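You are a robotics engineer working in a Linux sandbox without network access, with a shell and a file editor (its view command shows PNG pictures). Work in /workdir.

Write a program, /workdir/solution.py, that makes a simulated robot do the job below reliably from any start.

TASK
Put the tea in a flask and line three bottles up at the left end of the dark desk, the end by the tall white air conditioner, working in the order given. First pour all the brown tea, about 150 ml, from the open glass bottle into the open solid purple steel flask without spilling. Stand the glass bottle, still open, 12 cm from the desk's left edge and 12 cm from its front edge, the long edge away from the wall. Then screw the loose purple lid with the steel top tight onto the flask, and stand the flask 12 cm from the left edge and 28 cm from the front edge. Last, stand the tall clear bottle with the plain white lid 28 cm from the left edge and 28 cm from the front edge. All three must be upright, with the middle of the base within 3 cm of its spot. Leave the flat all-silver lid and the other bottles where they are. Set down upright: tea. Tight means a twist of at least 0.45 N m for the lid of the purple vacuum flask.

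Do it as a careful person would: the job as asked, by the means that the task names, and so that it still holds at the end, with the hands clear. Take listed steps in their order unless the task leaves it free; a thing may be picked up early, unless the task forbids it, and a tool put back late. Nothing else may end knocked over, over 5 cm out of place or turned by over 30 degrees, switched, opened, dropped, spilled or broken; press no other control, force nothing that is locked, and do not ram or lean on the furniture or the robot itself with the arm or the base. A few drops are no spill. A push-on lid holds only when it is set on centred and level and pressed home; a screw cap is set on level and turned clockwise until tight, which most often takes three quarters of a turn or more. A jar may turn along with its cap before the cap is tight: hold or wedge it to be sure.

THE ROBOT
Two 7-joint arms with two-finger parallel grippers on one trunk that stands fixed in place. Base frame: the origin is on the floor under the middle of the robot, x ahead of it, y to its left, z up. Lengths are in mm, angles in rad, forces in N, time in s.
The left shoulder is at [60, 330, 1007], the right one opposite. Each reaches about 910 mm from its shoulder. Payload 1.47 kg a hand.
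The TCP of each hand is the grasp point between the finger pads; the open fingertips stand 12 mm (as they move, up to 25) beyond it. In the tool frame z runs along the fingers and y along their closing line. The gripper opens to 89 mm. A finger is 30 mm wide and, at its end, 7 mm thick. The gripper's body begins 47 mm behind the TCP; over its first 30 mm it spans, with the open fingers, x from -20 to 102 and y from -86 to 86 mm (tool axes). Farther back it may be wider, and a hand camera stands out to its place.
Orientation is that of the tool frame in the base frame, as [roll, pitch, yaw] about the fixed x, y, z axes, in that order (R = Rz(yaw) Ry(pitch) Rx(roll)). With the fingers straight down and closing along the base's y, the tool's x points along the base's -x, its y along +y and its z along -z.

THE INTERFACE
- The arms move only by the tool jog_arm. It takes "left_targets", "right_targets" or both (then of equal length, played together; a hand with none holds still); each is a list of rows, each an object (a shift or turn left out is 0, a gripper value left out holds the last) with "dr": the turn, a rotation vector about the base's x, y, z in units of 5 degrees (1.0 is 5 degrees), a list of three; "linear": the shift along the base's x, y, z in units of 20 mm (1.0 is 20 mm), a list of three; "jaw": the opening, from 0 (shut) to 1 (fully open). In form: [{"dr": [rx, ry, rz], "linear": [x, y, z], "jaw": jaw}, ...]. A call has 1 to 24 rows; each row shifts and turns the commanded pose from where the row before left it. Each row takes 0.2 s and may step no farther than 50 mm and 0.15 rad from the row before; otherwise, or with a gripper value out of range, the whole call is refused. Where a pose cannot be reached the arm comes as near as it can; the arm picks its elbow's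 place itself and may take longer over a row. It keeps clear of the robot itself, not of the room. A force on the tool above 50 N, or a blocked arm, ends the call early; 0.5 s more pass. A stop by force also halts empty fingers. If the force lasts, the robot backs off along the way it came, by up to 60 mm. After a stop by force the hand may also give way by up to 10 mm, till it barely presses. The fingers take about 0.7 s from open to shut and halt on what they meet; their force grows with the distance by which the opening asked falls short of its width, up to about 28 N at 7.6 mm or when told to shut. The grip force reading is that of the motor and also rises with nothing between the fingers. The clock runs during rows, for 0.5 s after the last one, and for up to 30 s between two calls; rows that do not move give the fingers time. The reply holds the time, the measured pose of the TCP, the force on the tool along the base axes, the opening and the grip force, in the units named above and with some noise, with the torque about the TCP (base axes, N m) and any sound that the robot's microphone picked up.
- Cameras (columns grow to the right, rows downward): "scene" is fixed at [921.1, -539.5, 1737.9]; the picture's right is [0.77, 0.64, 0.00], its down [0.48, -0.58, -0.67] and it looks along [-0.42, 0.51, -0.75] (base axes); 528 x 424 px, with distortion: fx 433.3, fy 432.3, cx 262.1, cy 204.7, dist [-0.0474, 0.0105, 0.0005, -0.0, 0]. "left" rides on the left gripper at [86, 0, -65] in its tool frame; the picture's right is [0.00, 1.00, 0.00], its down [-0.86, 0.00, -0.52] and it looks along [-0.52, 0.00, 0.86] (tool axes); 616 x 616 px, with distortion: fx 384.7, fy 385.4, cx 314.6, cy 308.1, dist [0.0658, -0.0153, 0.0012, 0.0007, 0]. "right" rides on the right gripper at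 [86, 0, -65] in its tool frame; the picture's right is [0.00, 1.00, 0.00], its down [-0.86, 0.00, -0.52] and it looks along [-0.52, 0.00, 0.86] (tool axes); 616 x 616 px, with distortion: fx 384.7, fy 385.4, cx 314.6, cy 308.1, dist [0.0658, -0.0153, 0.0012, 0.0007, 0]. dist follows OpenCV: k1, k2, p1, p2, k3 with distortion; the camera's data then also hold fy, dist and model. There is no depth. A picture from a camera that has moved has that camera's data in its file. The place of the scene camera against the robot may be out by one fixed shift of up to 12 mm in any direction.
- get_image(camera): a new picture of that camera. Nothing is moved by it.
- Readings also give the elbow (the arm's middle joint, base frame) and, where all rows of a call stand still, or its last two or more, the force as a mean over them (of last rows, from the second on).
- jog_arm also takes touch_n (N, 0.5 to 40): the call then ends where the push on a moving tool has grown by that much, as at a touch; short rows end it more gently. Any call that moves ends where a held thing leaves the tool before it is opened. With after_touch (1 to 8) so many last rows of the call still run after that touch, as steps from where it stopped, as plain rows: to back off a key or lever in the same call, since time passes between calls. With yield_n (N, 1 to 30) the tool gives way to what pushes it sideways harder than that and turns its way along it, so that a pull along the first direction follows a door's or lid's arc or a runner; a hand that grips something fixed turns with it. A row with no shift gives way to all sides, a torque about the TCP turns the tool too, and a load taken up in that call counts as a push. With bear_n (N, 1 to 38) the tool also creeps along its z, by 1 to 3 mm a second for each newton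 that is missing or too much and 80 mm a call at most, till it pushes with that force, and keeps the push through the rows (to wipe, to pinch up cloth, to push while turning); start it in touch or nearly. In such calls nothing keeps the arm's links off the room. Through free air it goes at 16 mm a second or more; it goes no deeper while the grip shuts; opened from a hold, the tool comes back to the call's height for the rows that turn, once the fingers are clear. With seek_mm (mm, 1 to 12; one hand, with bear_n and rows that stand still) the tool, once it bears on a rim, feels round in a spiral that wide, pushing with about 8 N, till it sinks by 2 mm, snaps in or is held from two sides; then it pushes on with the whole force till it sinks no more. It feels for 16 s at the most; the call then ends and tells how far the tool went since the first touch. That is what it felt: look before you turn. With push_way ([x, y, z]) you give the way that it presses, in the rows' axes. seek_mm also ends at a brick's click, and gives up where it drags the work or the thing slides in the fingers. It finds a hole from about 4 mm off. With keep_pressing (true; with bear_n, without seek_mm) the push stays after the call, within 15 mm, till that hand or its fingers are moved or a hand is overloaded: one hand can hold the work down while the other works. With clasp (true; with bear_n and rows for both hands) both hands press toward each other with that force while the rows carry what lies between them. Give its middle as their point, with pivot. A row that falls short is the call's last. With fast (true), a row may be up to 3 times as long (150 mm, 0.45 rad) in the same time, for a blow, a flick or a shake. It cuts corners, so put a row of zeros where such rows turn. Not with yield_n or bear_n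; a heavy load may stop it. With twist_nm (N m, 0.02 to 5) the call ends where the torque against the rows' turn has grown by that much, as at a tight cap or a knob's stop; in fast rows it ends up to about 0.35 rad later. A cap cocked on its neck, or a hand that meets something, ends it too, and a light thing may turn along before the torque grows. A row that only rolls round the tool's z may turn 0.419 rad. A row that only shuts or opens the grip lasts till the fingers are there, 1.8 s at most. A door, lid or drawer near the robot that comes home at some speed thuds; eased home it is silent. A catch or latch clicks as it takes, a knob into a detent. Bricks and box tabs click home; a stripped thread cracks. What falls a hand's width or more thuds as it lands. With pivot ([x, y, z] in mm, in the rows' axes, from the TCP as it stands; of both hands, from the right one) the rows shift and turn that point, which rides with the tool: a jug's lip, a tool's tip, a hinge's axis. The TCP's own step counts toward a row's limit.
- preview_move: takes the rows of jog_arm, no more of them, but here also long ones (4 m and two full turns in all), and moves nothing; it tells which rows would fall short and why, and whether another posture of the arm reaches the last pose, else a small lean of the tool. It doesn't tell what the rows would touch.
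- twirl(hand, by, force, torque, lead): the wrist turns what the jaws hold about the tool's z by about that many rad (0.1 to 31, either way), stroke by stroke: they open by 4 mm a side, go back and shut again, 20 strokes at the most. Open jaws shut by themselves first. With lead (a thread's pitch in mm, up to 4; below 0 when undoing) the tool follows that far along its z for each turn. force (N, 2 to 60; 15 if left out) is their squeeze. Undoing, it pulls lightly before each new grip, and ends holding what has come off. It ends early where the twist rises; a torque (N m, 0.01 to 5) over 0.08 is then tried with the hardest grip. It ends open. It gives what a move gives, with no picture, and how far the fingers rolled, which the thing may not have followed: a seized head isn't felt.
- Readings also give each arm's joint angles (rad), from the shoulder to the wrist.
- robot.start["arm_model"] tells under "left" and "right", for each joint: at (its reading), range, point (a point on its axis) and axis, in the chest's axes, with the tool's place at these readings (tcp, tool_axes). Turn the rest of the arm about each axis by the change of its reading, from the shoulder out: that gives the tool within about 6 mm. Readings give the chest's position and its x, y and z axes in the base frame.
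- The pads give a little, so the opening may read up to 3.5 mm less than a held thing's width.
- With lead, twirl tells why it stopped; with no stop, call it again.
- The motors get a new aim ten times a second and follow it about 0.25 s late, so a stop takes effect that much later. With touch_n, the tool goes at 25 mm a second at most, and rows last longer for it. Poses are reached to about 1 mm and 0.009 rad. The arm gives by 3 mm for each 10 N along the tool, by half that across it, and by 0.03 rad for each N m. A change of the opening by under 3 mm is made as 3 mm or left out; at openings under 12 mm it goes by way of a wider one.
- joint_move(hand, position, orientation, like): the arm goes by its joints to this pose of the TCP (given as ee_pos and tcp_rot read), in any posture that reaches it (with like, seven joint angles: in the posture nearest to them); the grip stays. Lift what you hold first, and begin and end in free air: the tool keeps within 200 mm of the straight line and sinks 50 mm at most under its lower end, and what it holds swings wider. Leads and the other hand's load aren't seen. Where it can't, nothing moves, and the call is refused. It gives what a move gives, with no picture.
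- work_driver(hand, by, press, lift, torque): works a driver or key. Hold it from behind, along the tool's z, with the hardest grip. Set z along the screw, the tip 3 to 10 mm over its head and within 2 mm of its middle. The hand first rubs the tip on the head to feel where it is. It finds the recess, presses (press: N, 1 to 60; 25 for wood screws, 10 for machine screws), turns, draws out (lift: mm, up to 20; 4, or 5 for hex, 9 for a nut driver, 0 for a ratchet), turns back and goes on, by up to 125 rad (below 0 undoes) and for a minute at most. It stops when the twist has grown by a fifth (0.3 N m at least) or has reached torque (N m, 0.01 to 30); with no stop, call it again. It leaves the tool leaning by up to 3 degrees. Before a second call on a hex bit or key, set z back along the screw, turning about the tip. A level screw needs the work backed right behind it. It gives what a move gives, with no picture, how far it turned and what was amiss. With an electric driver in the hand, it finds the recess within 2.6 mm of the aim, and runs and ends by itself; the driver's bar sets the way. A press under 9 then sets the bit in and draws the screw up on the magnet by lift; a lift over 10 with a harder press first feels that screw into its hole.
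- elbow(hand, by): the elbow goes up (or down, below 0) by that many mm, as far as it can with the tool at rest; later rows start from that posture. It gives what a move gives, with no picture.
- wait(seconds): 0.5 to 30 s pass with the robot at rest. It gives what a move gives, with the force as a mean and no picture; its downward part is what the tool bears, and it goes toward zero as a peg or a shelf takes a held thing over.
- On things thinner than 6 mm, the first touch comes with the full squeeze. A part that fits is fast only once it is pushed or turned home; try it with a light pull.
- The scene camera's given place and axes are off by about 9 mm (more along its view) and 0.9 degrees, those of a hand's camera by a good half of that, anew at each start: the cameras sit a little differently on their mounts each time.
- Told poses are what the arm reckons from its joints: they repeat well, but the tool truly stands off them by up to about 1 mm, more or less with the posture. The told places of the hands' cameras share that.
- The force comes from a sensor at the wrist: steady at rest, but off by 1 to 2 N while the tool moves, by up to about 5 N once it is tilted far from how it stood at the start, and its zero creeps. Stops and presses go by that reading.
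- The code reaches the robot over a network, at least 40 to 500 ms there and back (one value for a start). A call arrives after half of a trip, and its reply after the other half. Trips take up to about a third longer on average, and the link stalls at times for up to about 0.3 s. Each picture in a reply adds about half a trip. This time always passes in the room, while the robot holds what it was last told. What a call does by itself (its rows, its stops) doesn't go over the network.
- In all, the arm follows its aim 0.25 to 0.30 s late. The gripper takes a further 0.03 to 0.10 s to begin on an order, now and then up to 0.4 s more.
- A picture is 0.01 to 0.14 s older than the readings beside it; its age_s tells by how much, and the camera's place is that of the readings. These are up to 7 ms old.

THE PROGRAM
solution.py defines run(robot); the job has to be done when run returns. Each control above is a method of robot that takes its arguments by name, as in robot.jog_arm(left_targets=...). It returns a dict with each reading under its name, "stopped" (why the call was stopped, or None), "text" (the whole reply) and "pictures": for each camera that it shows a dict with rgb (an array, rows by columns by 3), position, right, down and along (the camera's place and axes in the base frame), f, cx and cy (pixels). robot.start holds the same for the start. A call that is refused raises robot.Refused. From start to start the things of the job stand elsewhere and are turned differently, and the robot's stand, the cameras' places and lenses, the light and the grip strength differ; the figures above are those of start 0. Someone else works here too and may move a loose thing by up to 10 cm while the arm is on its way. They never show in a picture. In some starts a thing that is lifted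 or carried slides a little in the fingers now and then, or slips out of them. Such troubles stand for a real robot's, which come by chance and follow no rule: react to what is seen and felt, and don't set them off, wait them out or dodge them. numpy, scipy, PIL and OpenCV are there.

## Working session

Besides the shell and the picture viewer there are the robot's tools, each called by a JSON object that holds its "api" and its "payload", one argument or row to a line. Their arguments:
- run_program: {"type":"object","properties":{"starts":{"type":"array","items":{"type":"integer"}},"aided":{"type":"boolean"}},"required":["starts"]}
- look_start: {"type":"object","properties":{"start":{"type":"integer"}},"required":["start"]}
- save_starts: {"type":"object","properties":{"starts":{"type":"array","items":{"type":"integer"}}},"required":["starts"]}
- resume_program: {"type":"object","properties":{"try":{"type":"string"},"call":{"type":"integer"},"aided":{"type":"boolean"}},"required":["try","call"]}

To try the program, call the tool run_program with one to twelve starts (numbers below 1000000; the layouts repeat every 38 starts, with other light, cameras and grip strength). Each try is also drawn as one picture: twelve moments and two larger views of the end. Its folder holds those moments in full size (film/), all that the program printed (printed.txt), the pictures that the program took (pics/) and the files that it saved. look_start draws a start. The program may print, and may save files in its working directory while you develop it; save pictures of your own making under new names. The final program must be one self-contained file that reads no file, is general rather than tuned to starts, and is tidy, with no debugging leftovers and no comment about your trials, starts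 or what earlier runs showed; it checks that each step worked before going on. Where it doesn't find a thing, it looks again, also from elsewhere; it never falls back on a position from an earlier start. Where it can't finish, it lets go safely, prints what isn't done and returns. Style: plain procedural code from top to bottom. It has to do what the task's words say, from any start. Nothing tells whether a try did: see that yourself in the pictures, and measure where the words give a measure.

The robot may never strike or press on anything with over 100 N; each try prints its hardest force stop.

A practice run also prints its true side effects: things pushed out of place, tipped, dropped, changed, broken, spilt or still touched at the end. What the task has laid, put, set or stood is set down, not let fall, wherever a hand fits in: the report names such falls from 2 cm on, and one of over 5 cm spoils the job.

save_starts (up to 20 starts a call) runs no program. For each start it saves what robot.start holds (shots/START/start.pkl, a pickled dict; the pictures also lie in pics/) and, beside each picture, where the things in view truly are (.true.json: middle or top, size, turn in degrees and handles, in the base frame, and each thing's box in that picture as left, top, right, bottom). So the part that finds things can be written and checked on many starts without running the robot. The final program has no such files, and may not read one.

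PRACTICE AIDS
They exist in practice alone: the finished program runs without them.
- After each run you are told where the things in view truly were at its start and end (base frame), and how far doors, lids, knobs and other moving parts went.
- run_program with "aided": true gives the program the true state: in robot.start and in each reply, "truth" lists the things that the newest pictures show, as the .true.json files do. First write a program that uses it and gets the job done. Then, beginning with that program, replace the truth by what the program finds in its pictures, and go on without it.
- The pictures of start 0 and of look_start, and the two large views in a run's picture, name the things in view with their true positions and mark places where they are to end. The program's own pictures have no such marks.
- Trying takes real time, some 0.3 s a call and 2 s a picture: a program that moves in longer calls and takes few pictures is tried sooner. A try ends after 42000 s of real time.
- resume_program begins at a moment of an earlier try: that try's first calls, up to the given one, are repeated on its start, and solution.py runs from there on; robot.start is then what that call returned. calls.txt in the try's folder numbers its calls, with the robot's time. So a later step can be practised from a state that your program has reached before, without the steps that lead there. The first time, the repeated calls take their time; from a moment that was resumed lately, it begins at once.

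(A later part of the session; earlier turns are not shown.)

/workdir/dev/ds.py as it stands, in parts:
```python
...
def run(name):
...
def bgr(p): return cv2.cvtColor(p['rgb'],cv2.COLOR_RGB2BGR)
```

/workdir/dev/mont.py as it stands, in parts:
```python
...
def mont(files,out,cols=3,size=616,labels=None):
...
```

View /workdir/dev/z.png

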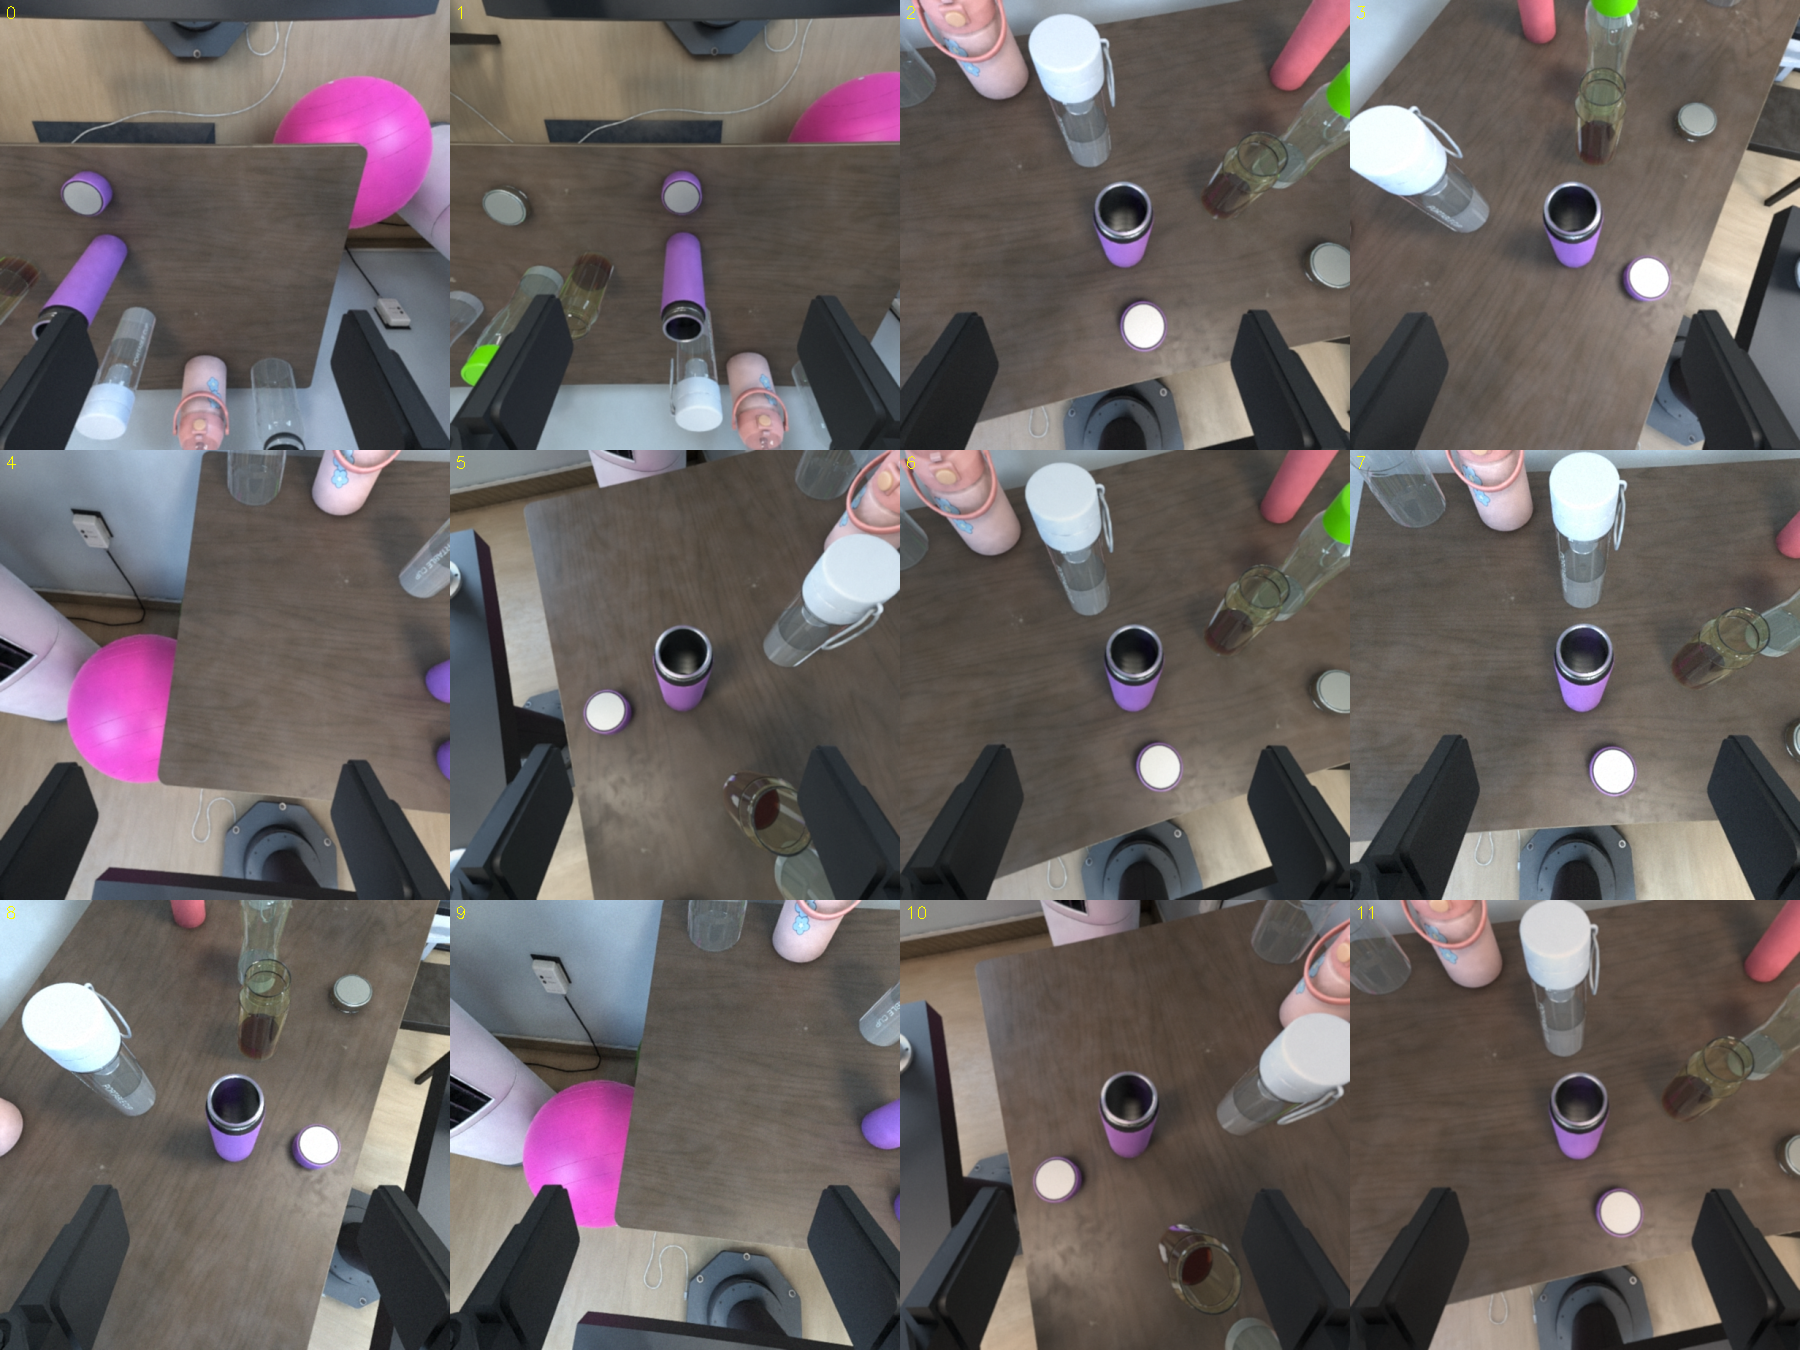

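```bash
cd /workdir; ls; ls dev dev/p runs; cat dev/mk.sh; cat dev/p/0head.py; cat dev/p/1see_aided.py
```

```text
dev
pics
runs
shots
solution.py
start0
dev:
a1.py
all.sh
base.py
diag.py
ds.py
fake.py
g1.py
g2.py
iktest.py
kin.py
left_0.png
left_1.png
left_2.png
left_3.png
m2.py
mk.sh
mont.py
off1.py
ov.py
p
post.py
right_0.png
right_1.png
right_2.png
right_3.png
scan1.py
scan2.py
scene_0.png
scene_1.png
scene_2.png
scene_3.png
sol.py
summ.py
vk.py
z.png

dev/p:
0head.py
1see_aided.py
2plan.py
3job.py
9hooks.py

runs:
003_start0
004_start0
005_start0
006_start0
007_start0
007_start19
007_start2
007_start3
007_start4
007_start6
008_start0
008_start19
009_start19
010_start1
010_start10
010_start2
010_start4
010_start5
010_start6
010_start7
010_start8
#!/bin/bash
# mk.sh aided|dev|final
cd /workdir/dev/p
case $1 in
 aided) cat 0head.py 1see_aided.py 2plan.py 3job.py 9hooks.py > /workdir/solution.py;;
 dev) cat 0head.py 2plan.py 1see.py 3job.py 9hooks.py > /workdir/solution.py;;
 final) cat 0head.py 2plan.py 1see.py 3job.py > /workdir/solution.py;;
esac
cp /workdir/solution.py /workdir/dev/sol.py
"""Pour the tea into the flask, close the flask, and line three bottles up at the desk's left end.

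Lengths are in mm and angles in rad. A pose is a pair (position, rotation matrix) in the base frame.
The place of a thing is the middle of its base.
"""
import cv2
import numpy as np
from scipy.spatial.transform import Rotation

UP = np.array([0., 0., 1.])
DESK = 875.       # height of the desk top
HOVER = 330.      # height over the desk at which a hand passes over every bottle
OTHER = {'left': 'right', 'right': 'left'}
SIDE = {'left': 1, 'right': -1}

# Radius and height of the things.
SIZE = {'jar': (39, 162), 'flask': (35, 204), 'lid': (35, 36), 'closed flask': (35, 220),
        'clear bottle': (48, 228), 'green bottle': (42, 219)}
# How a thing is held: height of the TCP, how far it stays short of the axis, downward pitch of the fingers,
# and the width between them.
GRASP = {'jar': (95, 8, .4, 77), 'flask': (75, 8, .17, 68), 'lid': (25, 0, np.pi / 2, 68),
         'closed flask': (194, 3, .85, 68), 'clear bottle': (92, 7, .1, 77)}
# Distances of the spots from the desk's front edge and left edge.
SPOT = {'jar': (120, 120), 'closed flask': (280, 120), 'clear bottle': (280, 280)}

robot = None
random = np.random.default_rng(0)
now = {}          # the latest readings
at = {}           # where each thing stands
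desk = {}         # the desk's front left corner, and the directions 'back' and 'right' along its edges
held = {}         # what each hand holds


# ---------------------------------------------------------------- geometry

def turn(axis, angle):
    return Rotation.from_rotvec(np.asarray(axis, float) * np.asarray(angle, float)[..., None]).as_matrix()


def turn_between(a, b):
    return Rotation.from_matrix(b @ np.swapaxes(a, -1, -2)).as_rotvec()


def apply(matrix, vector):
    return (matrix @ np.asarray(vector, float)[..., None])[..., 0]


def heading(yaw):
    return np.stack([np.cos(yaw), np.sin(yaw), np.zeros_like(yaw)], -1)


def aim(yaw, pitch):
    """Tool axes with the fingers along the heading, pitched down, closing level, the camera on top."""
    return turn(UP, yaw) @ turn([0, 1, 0], pitch) @ np.array([[0, 0, 1.], [0, -1, 0], [1, 0, 0]])


def above(point, height):
    return point * [1, 1, 0] + (DESK + height) * UP


def apart(a, b):
    return np.linalg.norm((a - b)[:2])


def shoulder(hand):
    return np.array([60., 330. * SIDE[hand], 1007.])


def bearing(hand, point):
    x, y, _ = point - shoulder(hand)
    return np.arctan2(y, x)


def on_desk(from_front, from_left):
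    return desk['corner'] + from_front * desk['back'] + from_left * desk['right']


def look(hand, name):
    now.update(robot.get_image(camera=hand))
    TAG[-1].append(name)
    if name in held.values() and name!='flask': return True
    n = 'flask' if name == 'closed flask' else name
    if n in SEEN:
        at[name] = np.r_[LAST[n][:2], DESK]
        return True
    print('      NOT SEEN', name)
    return True


def find(hand, name):
    look(hand, name)


def survey():
    c = np.r_[LAST['clear bottle'][:2], DESK]
    desk.update(corner=c + [-407, 450, 0], back=np.array([1., 0, 0]), right=np.array([0, -1., 0]))
    at['lid'] = c + [-330, -30, 0]
    at['green bottle'] = c + [-110, -339, 0]
    for n in ('jar', 'flask', 'clear bottle'):
        at[n] = np.r_[LAST[n][:2], DESK]
    park('right')
    for yaws in ((-.2, 0), (-1.3, -1.1)):
        look_from('left', at['flask'], yaws) and look('left', 'flask')
    look_from('left', on_desk(150, 100), (-.1, .1)) and look('left', 'flask')
    park('left')
    for yaws in ((1.1, 1.3), (-.3, -.1)):
        look_from('right', at['flask'], yaws) and look('right', 'flask')
```

```bash
cd /workdir; cat dev/p/2plan.py
```

```text
# ---------------------------------------------------------------- planning

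# Balls (x, y, z, radius in tool axes) that cover the fingers, the camera and the body of a hand.
HAND_BALLS = np.array([
    (0, 53, 5, 15), (0, -53, 5, 15), (0, 58, -25, 15), (0, -58, -25, 15), (0, 72, -55, 16), (0, -72, -55, 16),
    (92, 0, -73, 19), (0, 25, -70, 28), (0, -25, -70, 28), (0, 15, -115, 38), (0, -15, -115, 38),
    (-45, 0, -80, 18), (-45, 0, -103, 18), (0, 0, -165, 42), (0, 0, -210, 48), (0, 0, -250, 52)], float)
RADII = np.r_[HAND_BALLS[:, 3], 55, 55, 50, 45, 50, 55, 65, 58, 58, 55]


def forward(hand, joints):
    """For a batch of postures: the TCP, the tool axes, and a point on and the axis of each joint."""
    model = robot.start['arm_model'][hand]
    rot = np.tile(np.array(now['chest axes']).T, (len(joints), 1, 1))
    shift = np.array(now['chest position'])
    points, axes = [], []
    for i, (point, axis) in enumerate(zip(np.array(model['point']), np.array(model['axis']))):
        axis = axis / np.linalg.norm(axis)
        points.append(rot @ point + shift)
        axes.append(rot @ axis)
        cross = np.cross(np.eye(3), axis)
        angle = (joints[:, i] - model['at'][i])[:, None, None]
        rot = rot @ (np.eye(3) + np.sin(angle) * cross + (1 - np.cos(angle)) * (cross @ cross))
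        shift = points[-1] - rot @ point
    return rot @ model['tcp'] + shift, rot @ np.array(model['tool_axes']).T, np.stack(points, 1), np.stack(axes, 1)


def follow(hand, joints, position, rot, damping=1e-4):
    """The least joint motion toward a pose, as the arm itself makes it, and how far off the pose was."""
    tcp, tool, points, axes = forward(hand, joints)
    error = np.c_[(position - tcp) / 300, turn_between(tool, rot)]
    jac = np.concatenate([np.cross(axes, tcp[:, None] - points) / 300, axes], 2)
    step = apply(jac, np.linalg.solve(jac.transpose(0, 2, 1) @ jac + damping * np.eye(6), error[..., None])[..., 0])
    return joints + step / np.maximum(1, 2 * np.abs(step).max(1))[:, None], 300 * np.linalg.norm(error, axis=1)


def balls(hand, joints):
    """Middles of the balls that cover the hand and the arm; their sizes are RADII."""
    tcp, tool, points, axes = forward(hand, joints)
    elbow, wrist, forearm, hinge = points[:, 3], points[:, 4], axes[:, 4], axes[:, 5]
    forearm = forearm * np.sign(((wrist - elbow) * forearm).sum(1))[:, None]
    arm = [wrist + 25 * hinge, wrist - 55 * hinge, wrist - 80 * forearm - 55 * hinge,
           wrist - 140 * forearm - 45 * hinge, wrist - 190 * forearm, wrist - 260 * forearm,
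           elbow, elbow + 50 * axes[:, 3], elbow - 50 * axes[:, 3], (elbow + points[:, 0]) / 2]
    return np.concatenate([tcp[:, None] + HAND_BALLS[:, :3] @ tool.transpose(0, 2, 1), np.stack(arm, 1)], 1)


def obstacles(hand, ignore):
    """Rows of x, y, lowest z, highest z, radius, padding: the things, the mast, the arms' feet, the other arm."""
    rows = [(*place[:2], 0, DESK + SIZE[name][1], SIZE[name][0], 0) for name, place in at.items()
            if name not in ignore and name not in held.values()]
    rows += [(0, 0, 0, 2000, 35, 0)] + [(*shoulder(h)[:2], 0, 1050, 60, 0) for h in SIDE]
    if 'arm' not in ignore:
        rows += [(*ball, ball[2], 0, radius + 10)
                 for ball, radius in zip(balls(OTHER[hand], posture(OTHER[hand])[None])[0], RADII)]
    return np.array(rows)


def room(hand, joints, around):
    """The least margin of each posture: to obstacles, to the desk, to the joint limits and to full stretch."""
    low, high = np.array(robot.start['arm_model'][hand]['range']).T
    ball = balls(hand, joints)
    x, y, z = ball.transpose(2, 0, 1)[..., None]
    beside = np.maximum(np.hypot(x - around[:, 0], y - around[:, 1]) - around[:, 4], 0)
    over = np.maximum(np.maximum(around[:, 2] - z, z - around[:, 3]), 0)
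    gap = (np.hypot(beside, over) - around[:, 5] - RADII[:, None]).min((1, 2))
    before_desk = np.maximum((desk['corner'] - ball) @ desk['back'], 0) if desk else 0
    to_desk = (np.hypot(np.maximum(ball[..., 2] - DESK, 0), before_desk) - RADII)[:, 6:].min(1)
    to_limit = 100 * np.minimum(joints - low, high - joints).min(1)
    return np.min([gap, to_desk, to_limit, 100 * (joints[:, 3] - .5)], 0)


def rehearse(hand, first, poses, ignore, swing):
    """Play the arm through a batch of ways, each from its first posture.

    Returns those postures, a cost that grows as the margins shrink, and which of the ways are safe.
    """
    low, high = np.array(robot.start['arm_model'][hand]['range']).T
    cost, safe = np.zeros(len(first)), np.ones(len(first), bool)

    def judge(joints, around, least, miss=0):
        margin = np.where(miss < 8, room(hand, joints, around), -1)
        cost[safe] += np.exp(-np.maximum(margin, 0) / 12)
        safe[safe] = margin > least
        cost[~safe] += 2

    if swing:
        for _ in range(20):
            first, miss = follow(hand, first, *poses[0], damping=1e-3)
            first = np.clip(first, low + .15, high - .15)
        cost += .03 * np.linalg.norm(first - posture(hand), axis=1)
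        around = obstacles(hand, ())
        for part in np.linspace(1, .1, 10):
            if safe.any():
                judge(posture(hand) + part * (first[safe] - posture(hand)), around, 10, miss[safe])
    joints, around = first.copy(), obstacles(hand, ignore)
    for (p0, r0), (p1, r1) in zip(poses, poses[1:]):
        spin = turn_between(r0, r1)
        steps = int(max(np.linalg.norm(p1 - p0, axis=1).mean() / 25, np.linalg.norm(spin, axis=1).mean() / .1)) + 1
        for part in np.arange(1, steps + 1) / steps:
            if safe.any():
                target = p0[safe] + part * (p1 - p0)[safe], turn(spin[safe], part) @ r0[safe]
                after, miss = follow(hand, follow(hand, joints[safe], *target)[0], *target)
                cost[safe] += .3 * ((after - joints[safe]) ** 2).sum(1)
                joints[safe] = after
                judge(after, around, 3, miss)
    return first, cost, safe


def plan(hand, way, ranges, ignore=(), swing=True):
    """Choose the numbers, within their ranges, for which way(*numbers) leaves the arm the most room.

    With swing, the arm may take any posture at the way's first pose; else it goes on from the one it has.
    Returns the numbers and that first posture, or None if there is no safe choice.
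    """
    count = (400 if swing else 60) * len(ranges)
    low, high = np.array(ranges, float).T
    choices, first = random.uniform(low, high, (count, len(ranges))), np.tile(posture(hand), (count, 1))
    if swing:
        first[count // 4:] = random.uniform([-1.8, -1.2, -1.8, 1, -3, -1.5, -3], [1.8, 1.2, 1.8, 2.8, 3, 2.5, 3],
                                            first[count // 4:].shape)
    best = None
    for spread in (.15, .07, 0):
        poses = [(np.broadcast_to(p, (len(first), 3)), np.broadcast_to(r, (len(first), 3, 3)))
                 for p, r in ([] if swing else [pose(hand)]) + way(*choices.T)]
        first, cost, safe = rehearse(hand, first, poses, ignore, swing)
        order = np.lexsort((cost, ~safe))
        if safe.any():
            best = choices[order[0]], first[order[0]]
        parents = np.resize(order[:count // 30], count // 3)
        scatter = spread * (np.arange(len(parents)) > 0)[:, None]
        choices = np.clip(random.normal(choices[parents], scatter * (high - low)), low, high)
        first = random.normal(first[parents], 2.5 * scatter * swing)
    return best


# ---------------------------------------------------------------- moving

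def pose(hand):
    return np.array(now[hand + '_ee_pos']), Rotation.from_euler('xyz', now[hand + '_tcp_rot']).as_matrix()


def posture(hand):
    return np.array(now[hand + '_joint angles'])


def move(hand, poses, step=25, spin=.1, **options):
    """Go through the poses on straight lines. Returns whether the hand got to the last one."""
    position, rot = pose(hand)
    rows = []
    for next_position, next_rot in poses:
        shift, rotation = next_position - position, turn_between(rot, next_rot)
        count = int(max(np.linalg.norm(shift) / step, np.linalg.norm(rotation) / spin)) + 1
        rows += [{'linear': (shift / count / 20).tolist(), 'dr': (np.degrees(rotation) / count / 5).tolist()}] * count
        position, rot = next_position, next_rot
    for i in range(0, len(rows), 24):
        now.update(robot.jog_arm(**{hand + '_targets': rows[i:i + 24]}, **options))
        if now['stopped']:
            return False
    return np.linalg.norm(pose(hand)[0] - position) < 5 and np.linalg.norm(turn_between(pose(hand)[1], rot)) < .05


def shifted(hand, by):
    position, rot = pose(hand)
    return [(position + by, rot)]


def swing_to(hand, way, ranges, ignore=()):
    """Plan a way, and go to its first pose in the posture that suits the rest. Returns the numbers chosen."""
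    for _ in range(3):
        planned = plan(hand, way, ranges, ignore)
        if planned is None:
            continue
        choice, joints = planned
        position, rot = way(*choice)[0]
        try:
            now.update(robot.joint_move(hand=hand, position=position.tolist(), like=joints.tolist(),
                                        orientation=Rotation.from_matrix(rot).as_euler('xyz').tolist()))
        except robot.Refused:
            continue
        if np.abs(posture(hand) - joints).max() < .3 and move(hand, [(position, rot)]):
            return choice
    return None


def set_jaw(hand, opening):
    now.update(robot.jog_arm(**{hand + '_targets': [{'jaw': opening}]}))


def pause(hand, seconds=.6):
    """Rest for a moment. Returns the mean downward load on the hand."""
    now.update(robot.wait(seconds=seconds))
    return -now[hand + '_force'][2]


def park(hand):
    def way(yaw, pitch):
        return [(above(shoulder(hand) + [280, 200 * SIDE[hand], 0], 430), aim(yaw, pitch))]
    if swing_to(hand, way, [(-.4, .4), (1.1, 1.6)]) is None:
        raise RuntimeError(f'the {hand} arm could not get out of the way')


def look_from(hand, point, yaws, distance=120, height=380, pitch=.75):
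    """Bring a hand's camera to look at a point on the desk. Returns whether it got there."""
    def way(yaw):
        return [(above(point - distance * heading(yaw), height), aim(yaw, pitch))]
    return swing_to(hand, way, [yaws]) is not None
```

```bash
cd /workdir; cat dev/p/3job.py; cat dev/p/9hooks.py; cat dev/ds.py
```

```text
# ---------------------------------------------------------------- picking and placing

def way_down(position, yaw, pitch):
    """From over the bottles down to a grasp, the last stretch along the fingers."""
    rot = aim(yaw, pitch)
    ready = position - 70 * rot[..., 2]
    return [(above(position - 70 * heading(yaw), HOVER), aim(yaw, .8)), (ready + 45 * UP, rot), (ready, rot),
            (position, rot)]


def way_in(name, place, yaw):
    height, short, pitch, _ = GRASP[name]
    return way_down(place + height * UP - short * heading(yaw), yaw, pitch)


def way_to(name, place, yaw, lift):
    """Carry a thing to the place, set it down, and leave it."""
    poses = way_in(name, place, yaw)[::-1]
    return [(poses[0][0] + lift * UP, poses[0][1])] + poses


def holds(hand):
    return abs(now[hand + '_gripper_width'] - GRASP[held[hand]][3]) < 5


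def let_go(hand):
    """Open the fingers, draw them back and rise over the bottles."""
    set_jaw(hand, 1)
    held.pop(hand, None)
    position, rot = pose(hand)
    hover, higher, ready, _ = way_down(position, np.arctan2(rot[0, 1], -rot[1, 1]), -np.arcsin(rot[2, 2]))
    move(hand, [ready], touch_n=15)
    if ready[0][2] < DESK + 265:
        move(hand, [higher, hover])


def approach(hand, name, yaw):
    """Bring the open fingers round a thing, looking after each step. Gives up if the thing is not where it was."""
    planned, passed = at[name], [pose(hand)]
    for stage, part in ((1, .3), (1, .5), (1, 1), (2, 1), (3, .5), (3, 1), (None, 0)):
        if not look(hand, name) or apart(at[name], planned) > 12:
            break
        if stage is None:
            return True
        (p0, r0), (p1, r1) = pose(hand), way_in(name, at[name], yaw)[stage]
        if not move(hand, [(p0 + part * (p1 - p0), turn(turn_between(r0, r1), part) @ r0)], touch_n=12):
            break
        passed.append(pose(hand))
    move(hand, passed[::-1], step=15)
    return False


def pick(hand, name, onward, ranges):
    """Take a thing and lift it a little, in a posture that suits the way onward(*numbers) too.

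    Returns whether the hand holds it.
    """
    for _ in range(5):
        def way(yaw, *numbers):
            poses = way_in(name, at[name], yaw)
            return poses + [(poses[-1][0] + 15 * UP, poses[-1][1])] + onward(*numbers)
        straight = bearing(hand, at[name])
        choice = swing_to(hand, way, [(straight - 1.1, straight + 1.1)] + ranges, ignore=(name,))
        if choice is None:
            return False
        if approach(hand, name, choice[0]):
            empty = pause(hand)
            set_jaw(hand, 0)
            held[hand] = name
            if holds(hand) and move(hand, shifted(hand, 15 * UP), step=5):
                weight = pause(hand) - empty
                if holds(hand) and (weight > 1.2 or name == 'lid'):
                    return True
            let_go(hand)
        find(hand, name)
    return False


def lower(hand, by):
    """Lower what the hand holds till it touches. Returns whether it did."""
    return not move(hand, shifted(hand, -by * UP), step=2, touch_n=4) and holds(hand)


def carry(hand, place, lift):
    """Carry what the hand holds to the place and set it down. Returns whether it stands there, still held."""
    name = held[hand]

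    def way(yaw):
        risen = above(pose(hand)[0], GRASP[name][0] + lift), pose(hand)[1]
        return [risen] + way_to(name, place, yaw, lift)
    straight = bearing(hand, place)
    planned = plan(hand, way, [(straight - 1.2, straight + 1.2)], swing=False)
    if planned is None:
        raise RuntimeError(f'there is no clear way for the {name}')
    poses = way(*planned[0])
    position, rot = poses[2]
    arrived = move(hand, poses[:2] + [(position + min(lift, 40) * UP, rot)], step=15) and holds(hand)
    at[name] = above(pose(hand)[0] + GRASP[name][1] * heading(planned[0][0]), 0)
    return arrived and lower(hand, min(lift, 40) + 8)


def stand(hand, name, lift=25, first=None):
    """Stand a thing on its spot, and see that it stands there."""
    spot = on_desk(*SPOT[name])
    straight = bearing(hand, spot)
    for _ in range(4):
        if hand not in held and not pick(hand, name, lambda yaw: way_to(name, spot, yaw, lift),
                                         [(straight - 1.2, straight + 1.2)]):
            break
        carry(hand, spot, lift)
        let_go(hand)
        find(hand, name)
        if apart(at[name], spot) < 15:
            return
    raise RuntimeError(f'the {name} could not be stood on its spot')


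# ---------------------------------------------------------------- the tea

POURING_YAWS = [(-.4, 1.1), (.2, 1.6)]


def pour_pose(yaw, tilt, slid=0.):
    """The pose that holds the jar's lip over the flask's mouth, or beside it while the tilt is small."""
    height, short, pitch, _ = GRASP['jar']
    left, tip = heading(yaw + np.pi / 2), turn(-heading(yaw), tilt + 0 * yaw)
    lip = (SIZE['jar'][1] - height - slid) * UP + 30 * left + short * heading(yaw)
    early = max(0, 1.25 - tilt)
    mouth = above(at['flask'], SIZE['flask'][1] + 14 + 10 * early) - (8 + 70 * early) * left
    return mouth - apply(tip, lip), tip @ aim(yaw, pitch)


def way_of_pouring(yaw, spot_yaw):
    """Tip the jar over the flask and back, then take it to its spot."""
    poses = [pour_pose(yaw, tilt) for tilt in (0, .6, 1.25, 1.7, 2.15, 1.7, 1.25, .6, 0)]
    risen = above(poses[-1][0], GRASP['jar'][0] + 240), poses[-1][1]
    return poses + [risen] + way_to('jar', on_desk(*SPOT['jar']), spot_yaw, 240)


def pour():
    """Empty the held jar into the flask while the left camera watches. Returns whether it is done."""
    if not look_from('left', at['flask'], (-1.5, -1.0), distance=240, height=HOVER, pitch=.35):
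        raise RuntimeError('the flask cannot be watched')
    look('left', 'flask')
    planned = plan('right', way_of_pouring, POURING_YAWS, ignore=('arm',), swing=False)
    if planned is None:
        raise RuntimeError('there is no room to pour')
    yaw = planned[0][0]
    move('right', [pour_pose(yaw, 0)], step=15)
    look('left', 'flask')
    look('right', 'jar')
    full = pause('right')
    move('right', [pour_pose(yaw, tilt) for tilt in np.arange(.1, 1.21, .1)], step=15, spin=.11)
    for begin in np.arange(1.2, 2.1, .24):
        look('left', 'flask')
        look('right', 'jar')
        move('right', [pour_pose(yaw, begin + .02 * k) for k in range(1, 13)])
        pause('right', 1)
    look('right', 'jar')
    move('right', [pour_pose(yaw, tilt) for tilt in np.arange(2.1, -.05, -.1)], step=15, spin=.11)
    print('poured', full - pause('right'))
    look('right', 'jar')
    park('left')
    return True


def serve_tea():
    if not pick('right', 'jar', way_of_pouring, POURING_YAWS):
        raise RuntimeError('the jar could not be picked up')
    pour()
    stand('right', 'jar', lift=240)


# ---------------------------------------------------------------- the lid

def work_place(turner):
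    """A place on the desk over which the turning hand can stand upright."""
    line = [on_desk(130, from_left) for from_left in range(240, 800, 5)]
    reachable = [place for place in line if apart(place, shoulder(turner)) < 555]
    return min(reachable, key=lambda place: apart(place, at['flask']))


def close_flask():
    turner, holder = 'left', 'right'
    place = work_place(turner)
    straight = bearing(turner, place)
    waiting = place + 100 * desk['back'] - 200 * SIDE[turner] * desk['right']

    def lid_way(yaw):
        rot = aim(yaw, np.pi / 2)
        clear_of_desk = above(at['lid'] - 60 * heading(bearing(turner, at['lid'])), 120)
        return [(clear_of_desk, rot), (above(place, 260), rot), (above(waiting, 260), rot),
                (above(place - 60 * heading(yaw), 264), rot), (above(place, 260), rot), (above(place, 205), rot)]
    park(holder)
    if not pick(turner, 'lid', lid_way, [(straight - 1.2, straight + 1.2)]):
        raise RuntimeError('the lid could not be picked up')
    look(turner, 'lid')
    yaw = plan(turner, lid_way, [(straight - 1.5, straight + 1.5)], swing=False)[0][0]
    move(turner, lid_way(yaw)[:3], step=15)
    straight = bearing(holder, place)
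    if not pick(holder, 'flask', lambda yaw: way_to('flask', place, yaw, 20), [(straight - 1, straight + 1)]):
        raise RuntimeError('the flask could not be picked up')
    carry(holder, place, 20)
    look(holder, 'flask')
    look(turner, 'flask')
    rot = aim(yaw, np.pi / 2)
    move(turner, [(above(at['flask'] - 60 * heading(yaw), 264), rot)], step=15)
    look(turner, 'flask')
    move(turner, [(above(at['flask'], 250), rot)], step=15)
    look(turner, 'lid')
    lower(turner, 45)
    now.update(robot.jog_arm(**{turner + '_targets': [{}] * 3}, bear_n=8, seek_mm=5))
    look(turner, 'lid')
    for _ in range(4):
        now.update(robot.twirl(hand=turner, by=6., force=25, torque=.6, lead=3))
        if now['fingers rolled'] < 5.8:
            break
    look(turner, 'lid')
    let_go(turner)
    at['closed flask'] = at.pop('flask')
    del at['lid']
    look(turner, 'closed flask')
    park(turner)
    let_go(holder)
    park(holder)


def run(given_robot):
    global robot
    robot = given_robot
    now.update(robot.start)
    survey()
    serve_tea()
    close_flask()
    stand('left', 'closed flask')
    park('left')
    stand('right', 'clear bottle')
    park('right')


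# ================= development hooks
import pickle, time, warnings
warnings.filterwarnings('ignore')
np.set_printoptions(precision=2, suppress=True, linewidth=200)
NAMES = {'yellow glass tea bottle': 'jar', 'purple vacuum flask': 'flask', 'lid of the purple vacuum flask': 'lid',
         'clear bottle with the white lid': 'clear bottle', 'green water bottle': 'green bottle'}
import builtins
LOG = []
def print(*a):
    LOG.append(' '.join(str(x) for x in a))
LAST, SEEN, SH, TAG, FULL = {}, set(), [], [], {}
def _watch(r):
    if 'truth' not in r: return
    SEEN.clear()
    for t in r['truth']:
        if t['name'] in NAMES:
            n = NAMES[t['name']]; c = np.array(t['centre']); SEEN.add(n)
            rel = ''
            for h in ('left', 'right'):
                p, R = np.array(FULL[h + '_ee_pos']), Rotation.from_euler('xyz', FULL[h + '_tcp_rot']).as_matrix()
                if np.linalg.norm(c - p) < 130: rel += f' in {h[0]} {((c - p) @ R).round(1)}'
            if n in LAST and np.abs(c - LAST[n]).max() > 1.5:
                print('      ~', n, c, 'tilt', t['tilt'], 'yaw', t['yaw'], rel, '' if n in held.values() or (n in ('flask', 'lid') and 'closed flask' in held.values()) or np.abs(c - LAST[n]).max() < 6 else 'FREE')
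            LAST[n] = c
class Spy:
    def __init__(s, r): s.r = r; s.start = r.start; s.Refused = r.Refused; s.n = 0; FULL.update(r.start); _watch(r.start)
    def __getattr__(s, name):
        def call(**kw):
            import sys
            s.n += 1
            who = '>'.join(f for f in [sys._getframe(i).f_code.co_name for i in (3, 2, 1)] if f not in ('run', '_run'))
            try: r = getattr(s.r, name)(**kw)
            except s.Refused as e:
                print(s.n, who, name, 'REFUSED', str(e)[:200]); raise
            FULL.update(r)
            if name == 'get_image':
                TAG.append([who])
                p = dict(r['pictures'][kw['camera']]); p['rgb'] = cv2.imencode('.png', p['rgb'])[1]
                SH.append(dict(n=s.n, tag=TAG[-1], cam=kw['camera'], pic=p, held=dict(held), at=dict(at), truth=r.get('truth'),
                               r={k: v for k, v in FULL.items() if k.startswith(('left', 'right', 'time'))}))
            else:
                h = kw.get('hand') or ('left' if 'left_targets' in kw else 'right' if 'right_targets' in kw else s.h)
                s.h = h
                extra = [l for l in r['text'].split('\n') if not l.startswith(('time', 'left_', 'right_', 'chest', 'left joints', 'right joints', 'stops so', 'hardest'))]
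                extra = [e.replace('the force on the tool changed by as much as was asked', 'TOUCH').split('; the commanded')[0][:260] for e in extra]
                print(s.n, who, h[0], 't%.0f' % r['time'], np.array(r[h + '_ee_pos']).round(1).tolist(), 'q', np.array(r[h + '_joint angles']).round(1).tolist(), 'F', r[h + '_force'], 'w', r[h + '_gripper_width'], *(['T', r[h + '_torque'], r[OTHER[h] + '_torque'], r['fingers rolled']] if name == 'twirl' else []), *extra)
            _watch(r)
            return r
        return call
_plan = plan
def plan(hand, way, ranges, *a, **k):
    t = time.time(); r = _plan(hand, way, ranges, *a, **k)
    print('   plan', hand, way.__qualname__.split('.')[0], None if r is None else r[0], '%.1fs' % (time.time() - t))
    return r
_run = run
def run(r):
    try: _run(Spy(r))
    except Exception:
        import traceback; print('CRASH', traceback.format_exc()[-600:])
    finally:
        pickle.dump(SH, open('shots.pkl', 'wb')); open('log.txt', 'w').write('\n'.join(LOG) + '\n')
        for l in [l for l in LOG if any(k in l for k in ('CRASH', 'FREE', 'left the tool', 'heard', 'leant', 'REFUSED', 'Not done', 'out of reach'))][:6]: builtins.print(l[:200] if 'CRASH' not in l else l)
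import pickle,glob,cv2,numpy as np,vk,json
L=vk.layouts()
NAMES={'yellow glass tea bottle':'jar','purple vacuum flask':'flask','lid of the purple vacuum flask':'lid','clear bottle with the white lid':'clear bottle','green water bottle':'green bottle'}
def run(name):
    SH=pickle.load(open(f'/workdir/runs/{name}/shots.pkl','rb'));i=int(name.split('start')[1])%38;l=L[i]
    last={n:np.r_[l[k],z] for n,k,z in (('jar','tea',956),('flask','flask',977),('lid','lid',893),('clear bottle','clear',976),('green bottle','green',981))}
    for s in SH:
        s['pic']['rgb']=cv2.imdecode(s['pic']['rgb'],1);s['seen']=set();s['run']=name
        for t in s['truth'] or []:
            if t['name'] in NAMES: last[NAMES[t['name']]]=np.array(t['centre']);s['seen'].add(NAMES[t['name']])
        s['true']=dict(last);s['corner']=l['corner']
    return SH
def start(i):
    s=pickle.load(open(f'/workdir/shots/{i}/start.pkl','rb'));l=L[i%38]
    s['true']={n:np.r_[l[k],875] for n,k in (('jar','tea'),('flask','flask'),('lid','lid'),('clear bottle','clear'),('green bottle','green'))};s['corner']=l['corner']
    return s
def bgr(p): return cv2.cvtColor(p['rgb'],cv2.COLOR_RGB2BGR)
```

```bash
cd /workdir/dev; cat mont.py g1.py kin.py | head -80; cat > v1.py <<'E'
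import ds,mont,sys
name=sys.argv[1]; idx=eval(sys.argv[2])
SH=ds.run(name)
ims=[ds.bgr(SH[i]['pic']) for i in idx]
mont.mont(ims,'z.png',int(sys.argv[3]),int(sys.argv[4]),[f"{i} {SH[i]['cam']} {SH[i]['tag'][-1]}" for i in idx])
E
python3 v1.py 010_start4 "range(0,12)" 4 480
```

```text
import sys,cv2,numpy as np
def mont(files,out,cols=3,size=616,labels=None):
    ims=[]
    for k,f in enumerate(files):
        im=cv2.imread(f) if isinstance(f,str) else f
        s=size/max(im.shape[:2]);im=cv2.resize(im,None,fx=s,fy=s,interpolation=cv2.INTER_AREA if s<1 else cv2.INTER_CUBIC)
        c=np.zeros((size,size,3),np.uint8);c[:im.shape[0],:im.shape[1]]=im[:size,:size]
        lab=labels[k] if labels else (f.split('/')[-1] if isinstance(f,str) else str(k))
        cv2.putText(c,str(lab),(5,18),0,.55,(0,255,255),1);ims.append(c)
    while len(ims)%cols: ims.append(np.zeros_like(ims[0]))
    cv2.imwrite(out,np.vstack([np.hstack(ims[i:i+cols]) for i in range(0,len(ims),cols)]))
if __name__=='__main__':
    mont(sys.argv[3:],'/workdir/dev/z.png',int(sys.argv[1]),int(sys.argv[2]))
import pickle,sys,cv2,numpy as np
from mont import mont
from scipy.spatial.transform import Rotation as Rot
def proj(p,X):
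    R=np.array([p['right'],p['down'],p['along']]);c=(np.array(X,float)-p['position'])@R.T
    K=np.array([[p['f'],0,p['cx']],[0,p['fy'],p['cy']],[0,0,1.]])
    return cv2.projectPoints(c.reshape(-1,1,3),np.zeros(3),np.zeros(3),K,np.array(p['dist'],float))[0].reshape(-1,2)
if __name__=='__main__':
  SH=pickle.load(open('/workdir/runs/005_start0/shots.pkl','rb'));ims=[]
  for tag,c,r in SH:
    if tag in 'ac': continue
    p=r['pictures'][c];im=cv2.cvtColor(p['rgb'],cv2.COLOR_RGB2BGR);im=cv2.convertScaleAbs(im,alpha=1.4)
    R=Rot.from_euler('xyz',r['right_tcp_rot']).as_matrix();t=np.array(r['right_ee_pos'])
    ax=0 if tag in 'bfh' else 1
    for a in range(-100,101,20):
        for z in range(-260,21,20):
            v=np.zeros(3);v[ax]=a;v[2]=z
            u=proj(p,[t+R@v])[0].round().astype(int)
            cv2.circle(im,tuple(u),2 if a%100==0 or z%100==0 else 1,(0,0,255) if a%100==0 or z%100==0 else (0,255,0),-1)
    ims.append(im[:450,80:530])
  mont(ims,'/workdir/dev/z.png',3,680)
import numpy as np, pickle, cv2
from scipy.spatial.transform import Rotation as Rot
def load(i): return pickle.load(open(f'/workdir/shots/{i}/start.pkl','rb'))
def ray(p,uv):
    K=np.array([[p['f'],0,p['cx']],[0,p['fy'],p['cy']],[0,0,1.]])
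    n=cv2.undistortPoints(np.array(uv,float).reshape(-1,1,2),K,np.array(p['dist'],float)).reshape(-1,2)
    R=np.array([p['right'],p['down'],p['along']]).T
    return np.c_[n,np.ones(len(n))]@R.T
def onz(p,uv,z):
    d=ray(p,uv); o=np.array(p['position'])
    return o+d*((z-o[2])/d[:,2])[:,None]
def fk(m,q,chest=np.array([0,0,1007.])):
    R=np.eye(3);t=np.zeros(3);P=[];A=[]
    for i in range(7):
        p=np.array(m['point'][i]);a=np.array(m['axis'][i]);a=a/np.linalg.norm(a)
        P.append(R@p+t+chest);A.append(R@a)
        Ri=Rot.from_rotvec(a*(q[i]-m['at'][i])).as_matrix()
        t=R@(p-Ri@p)+t;R=R@Ri
    return R@np.array(m['tcp'])+t+chest,R@np.array(m['tool_axes']).T,np.array(P),np.array(A)
if __name__=='__main__':
    np.set_printoptions(precision=3,suppress=True)
    s=load(0)
    print(onz(s['pictures']['left'],[(10,229),(300,229),(460,228),(475,245),(440,400),(410,535),(240,537)],875))
    print(onz(s['pictures']['right'],[(10,237),(300,233),(600,229),(72,311),(288,297)],875))
    for h in ('left','right'):
        p,R,P,A=fk(s['arm_model'][h],np.zeros(7))
        print(h,p);print(R);print(P);print(A)
```

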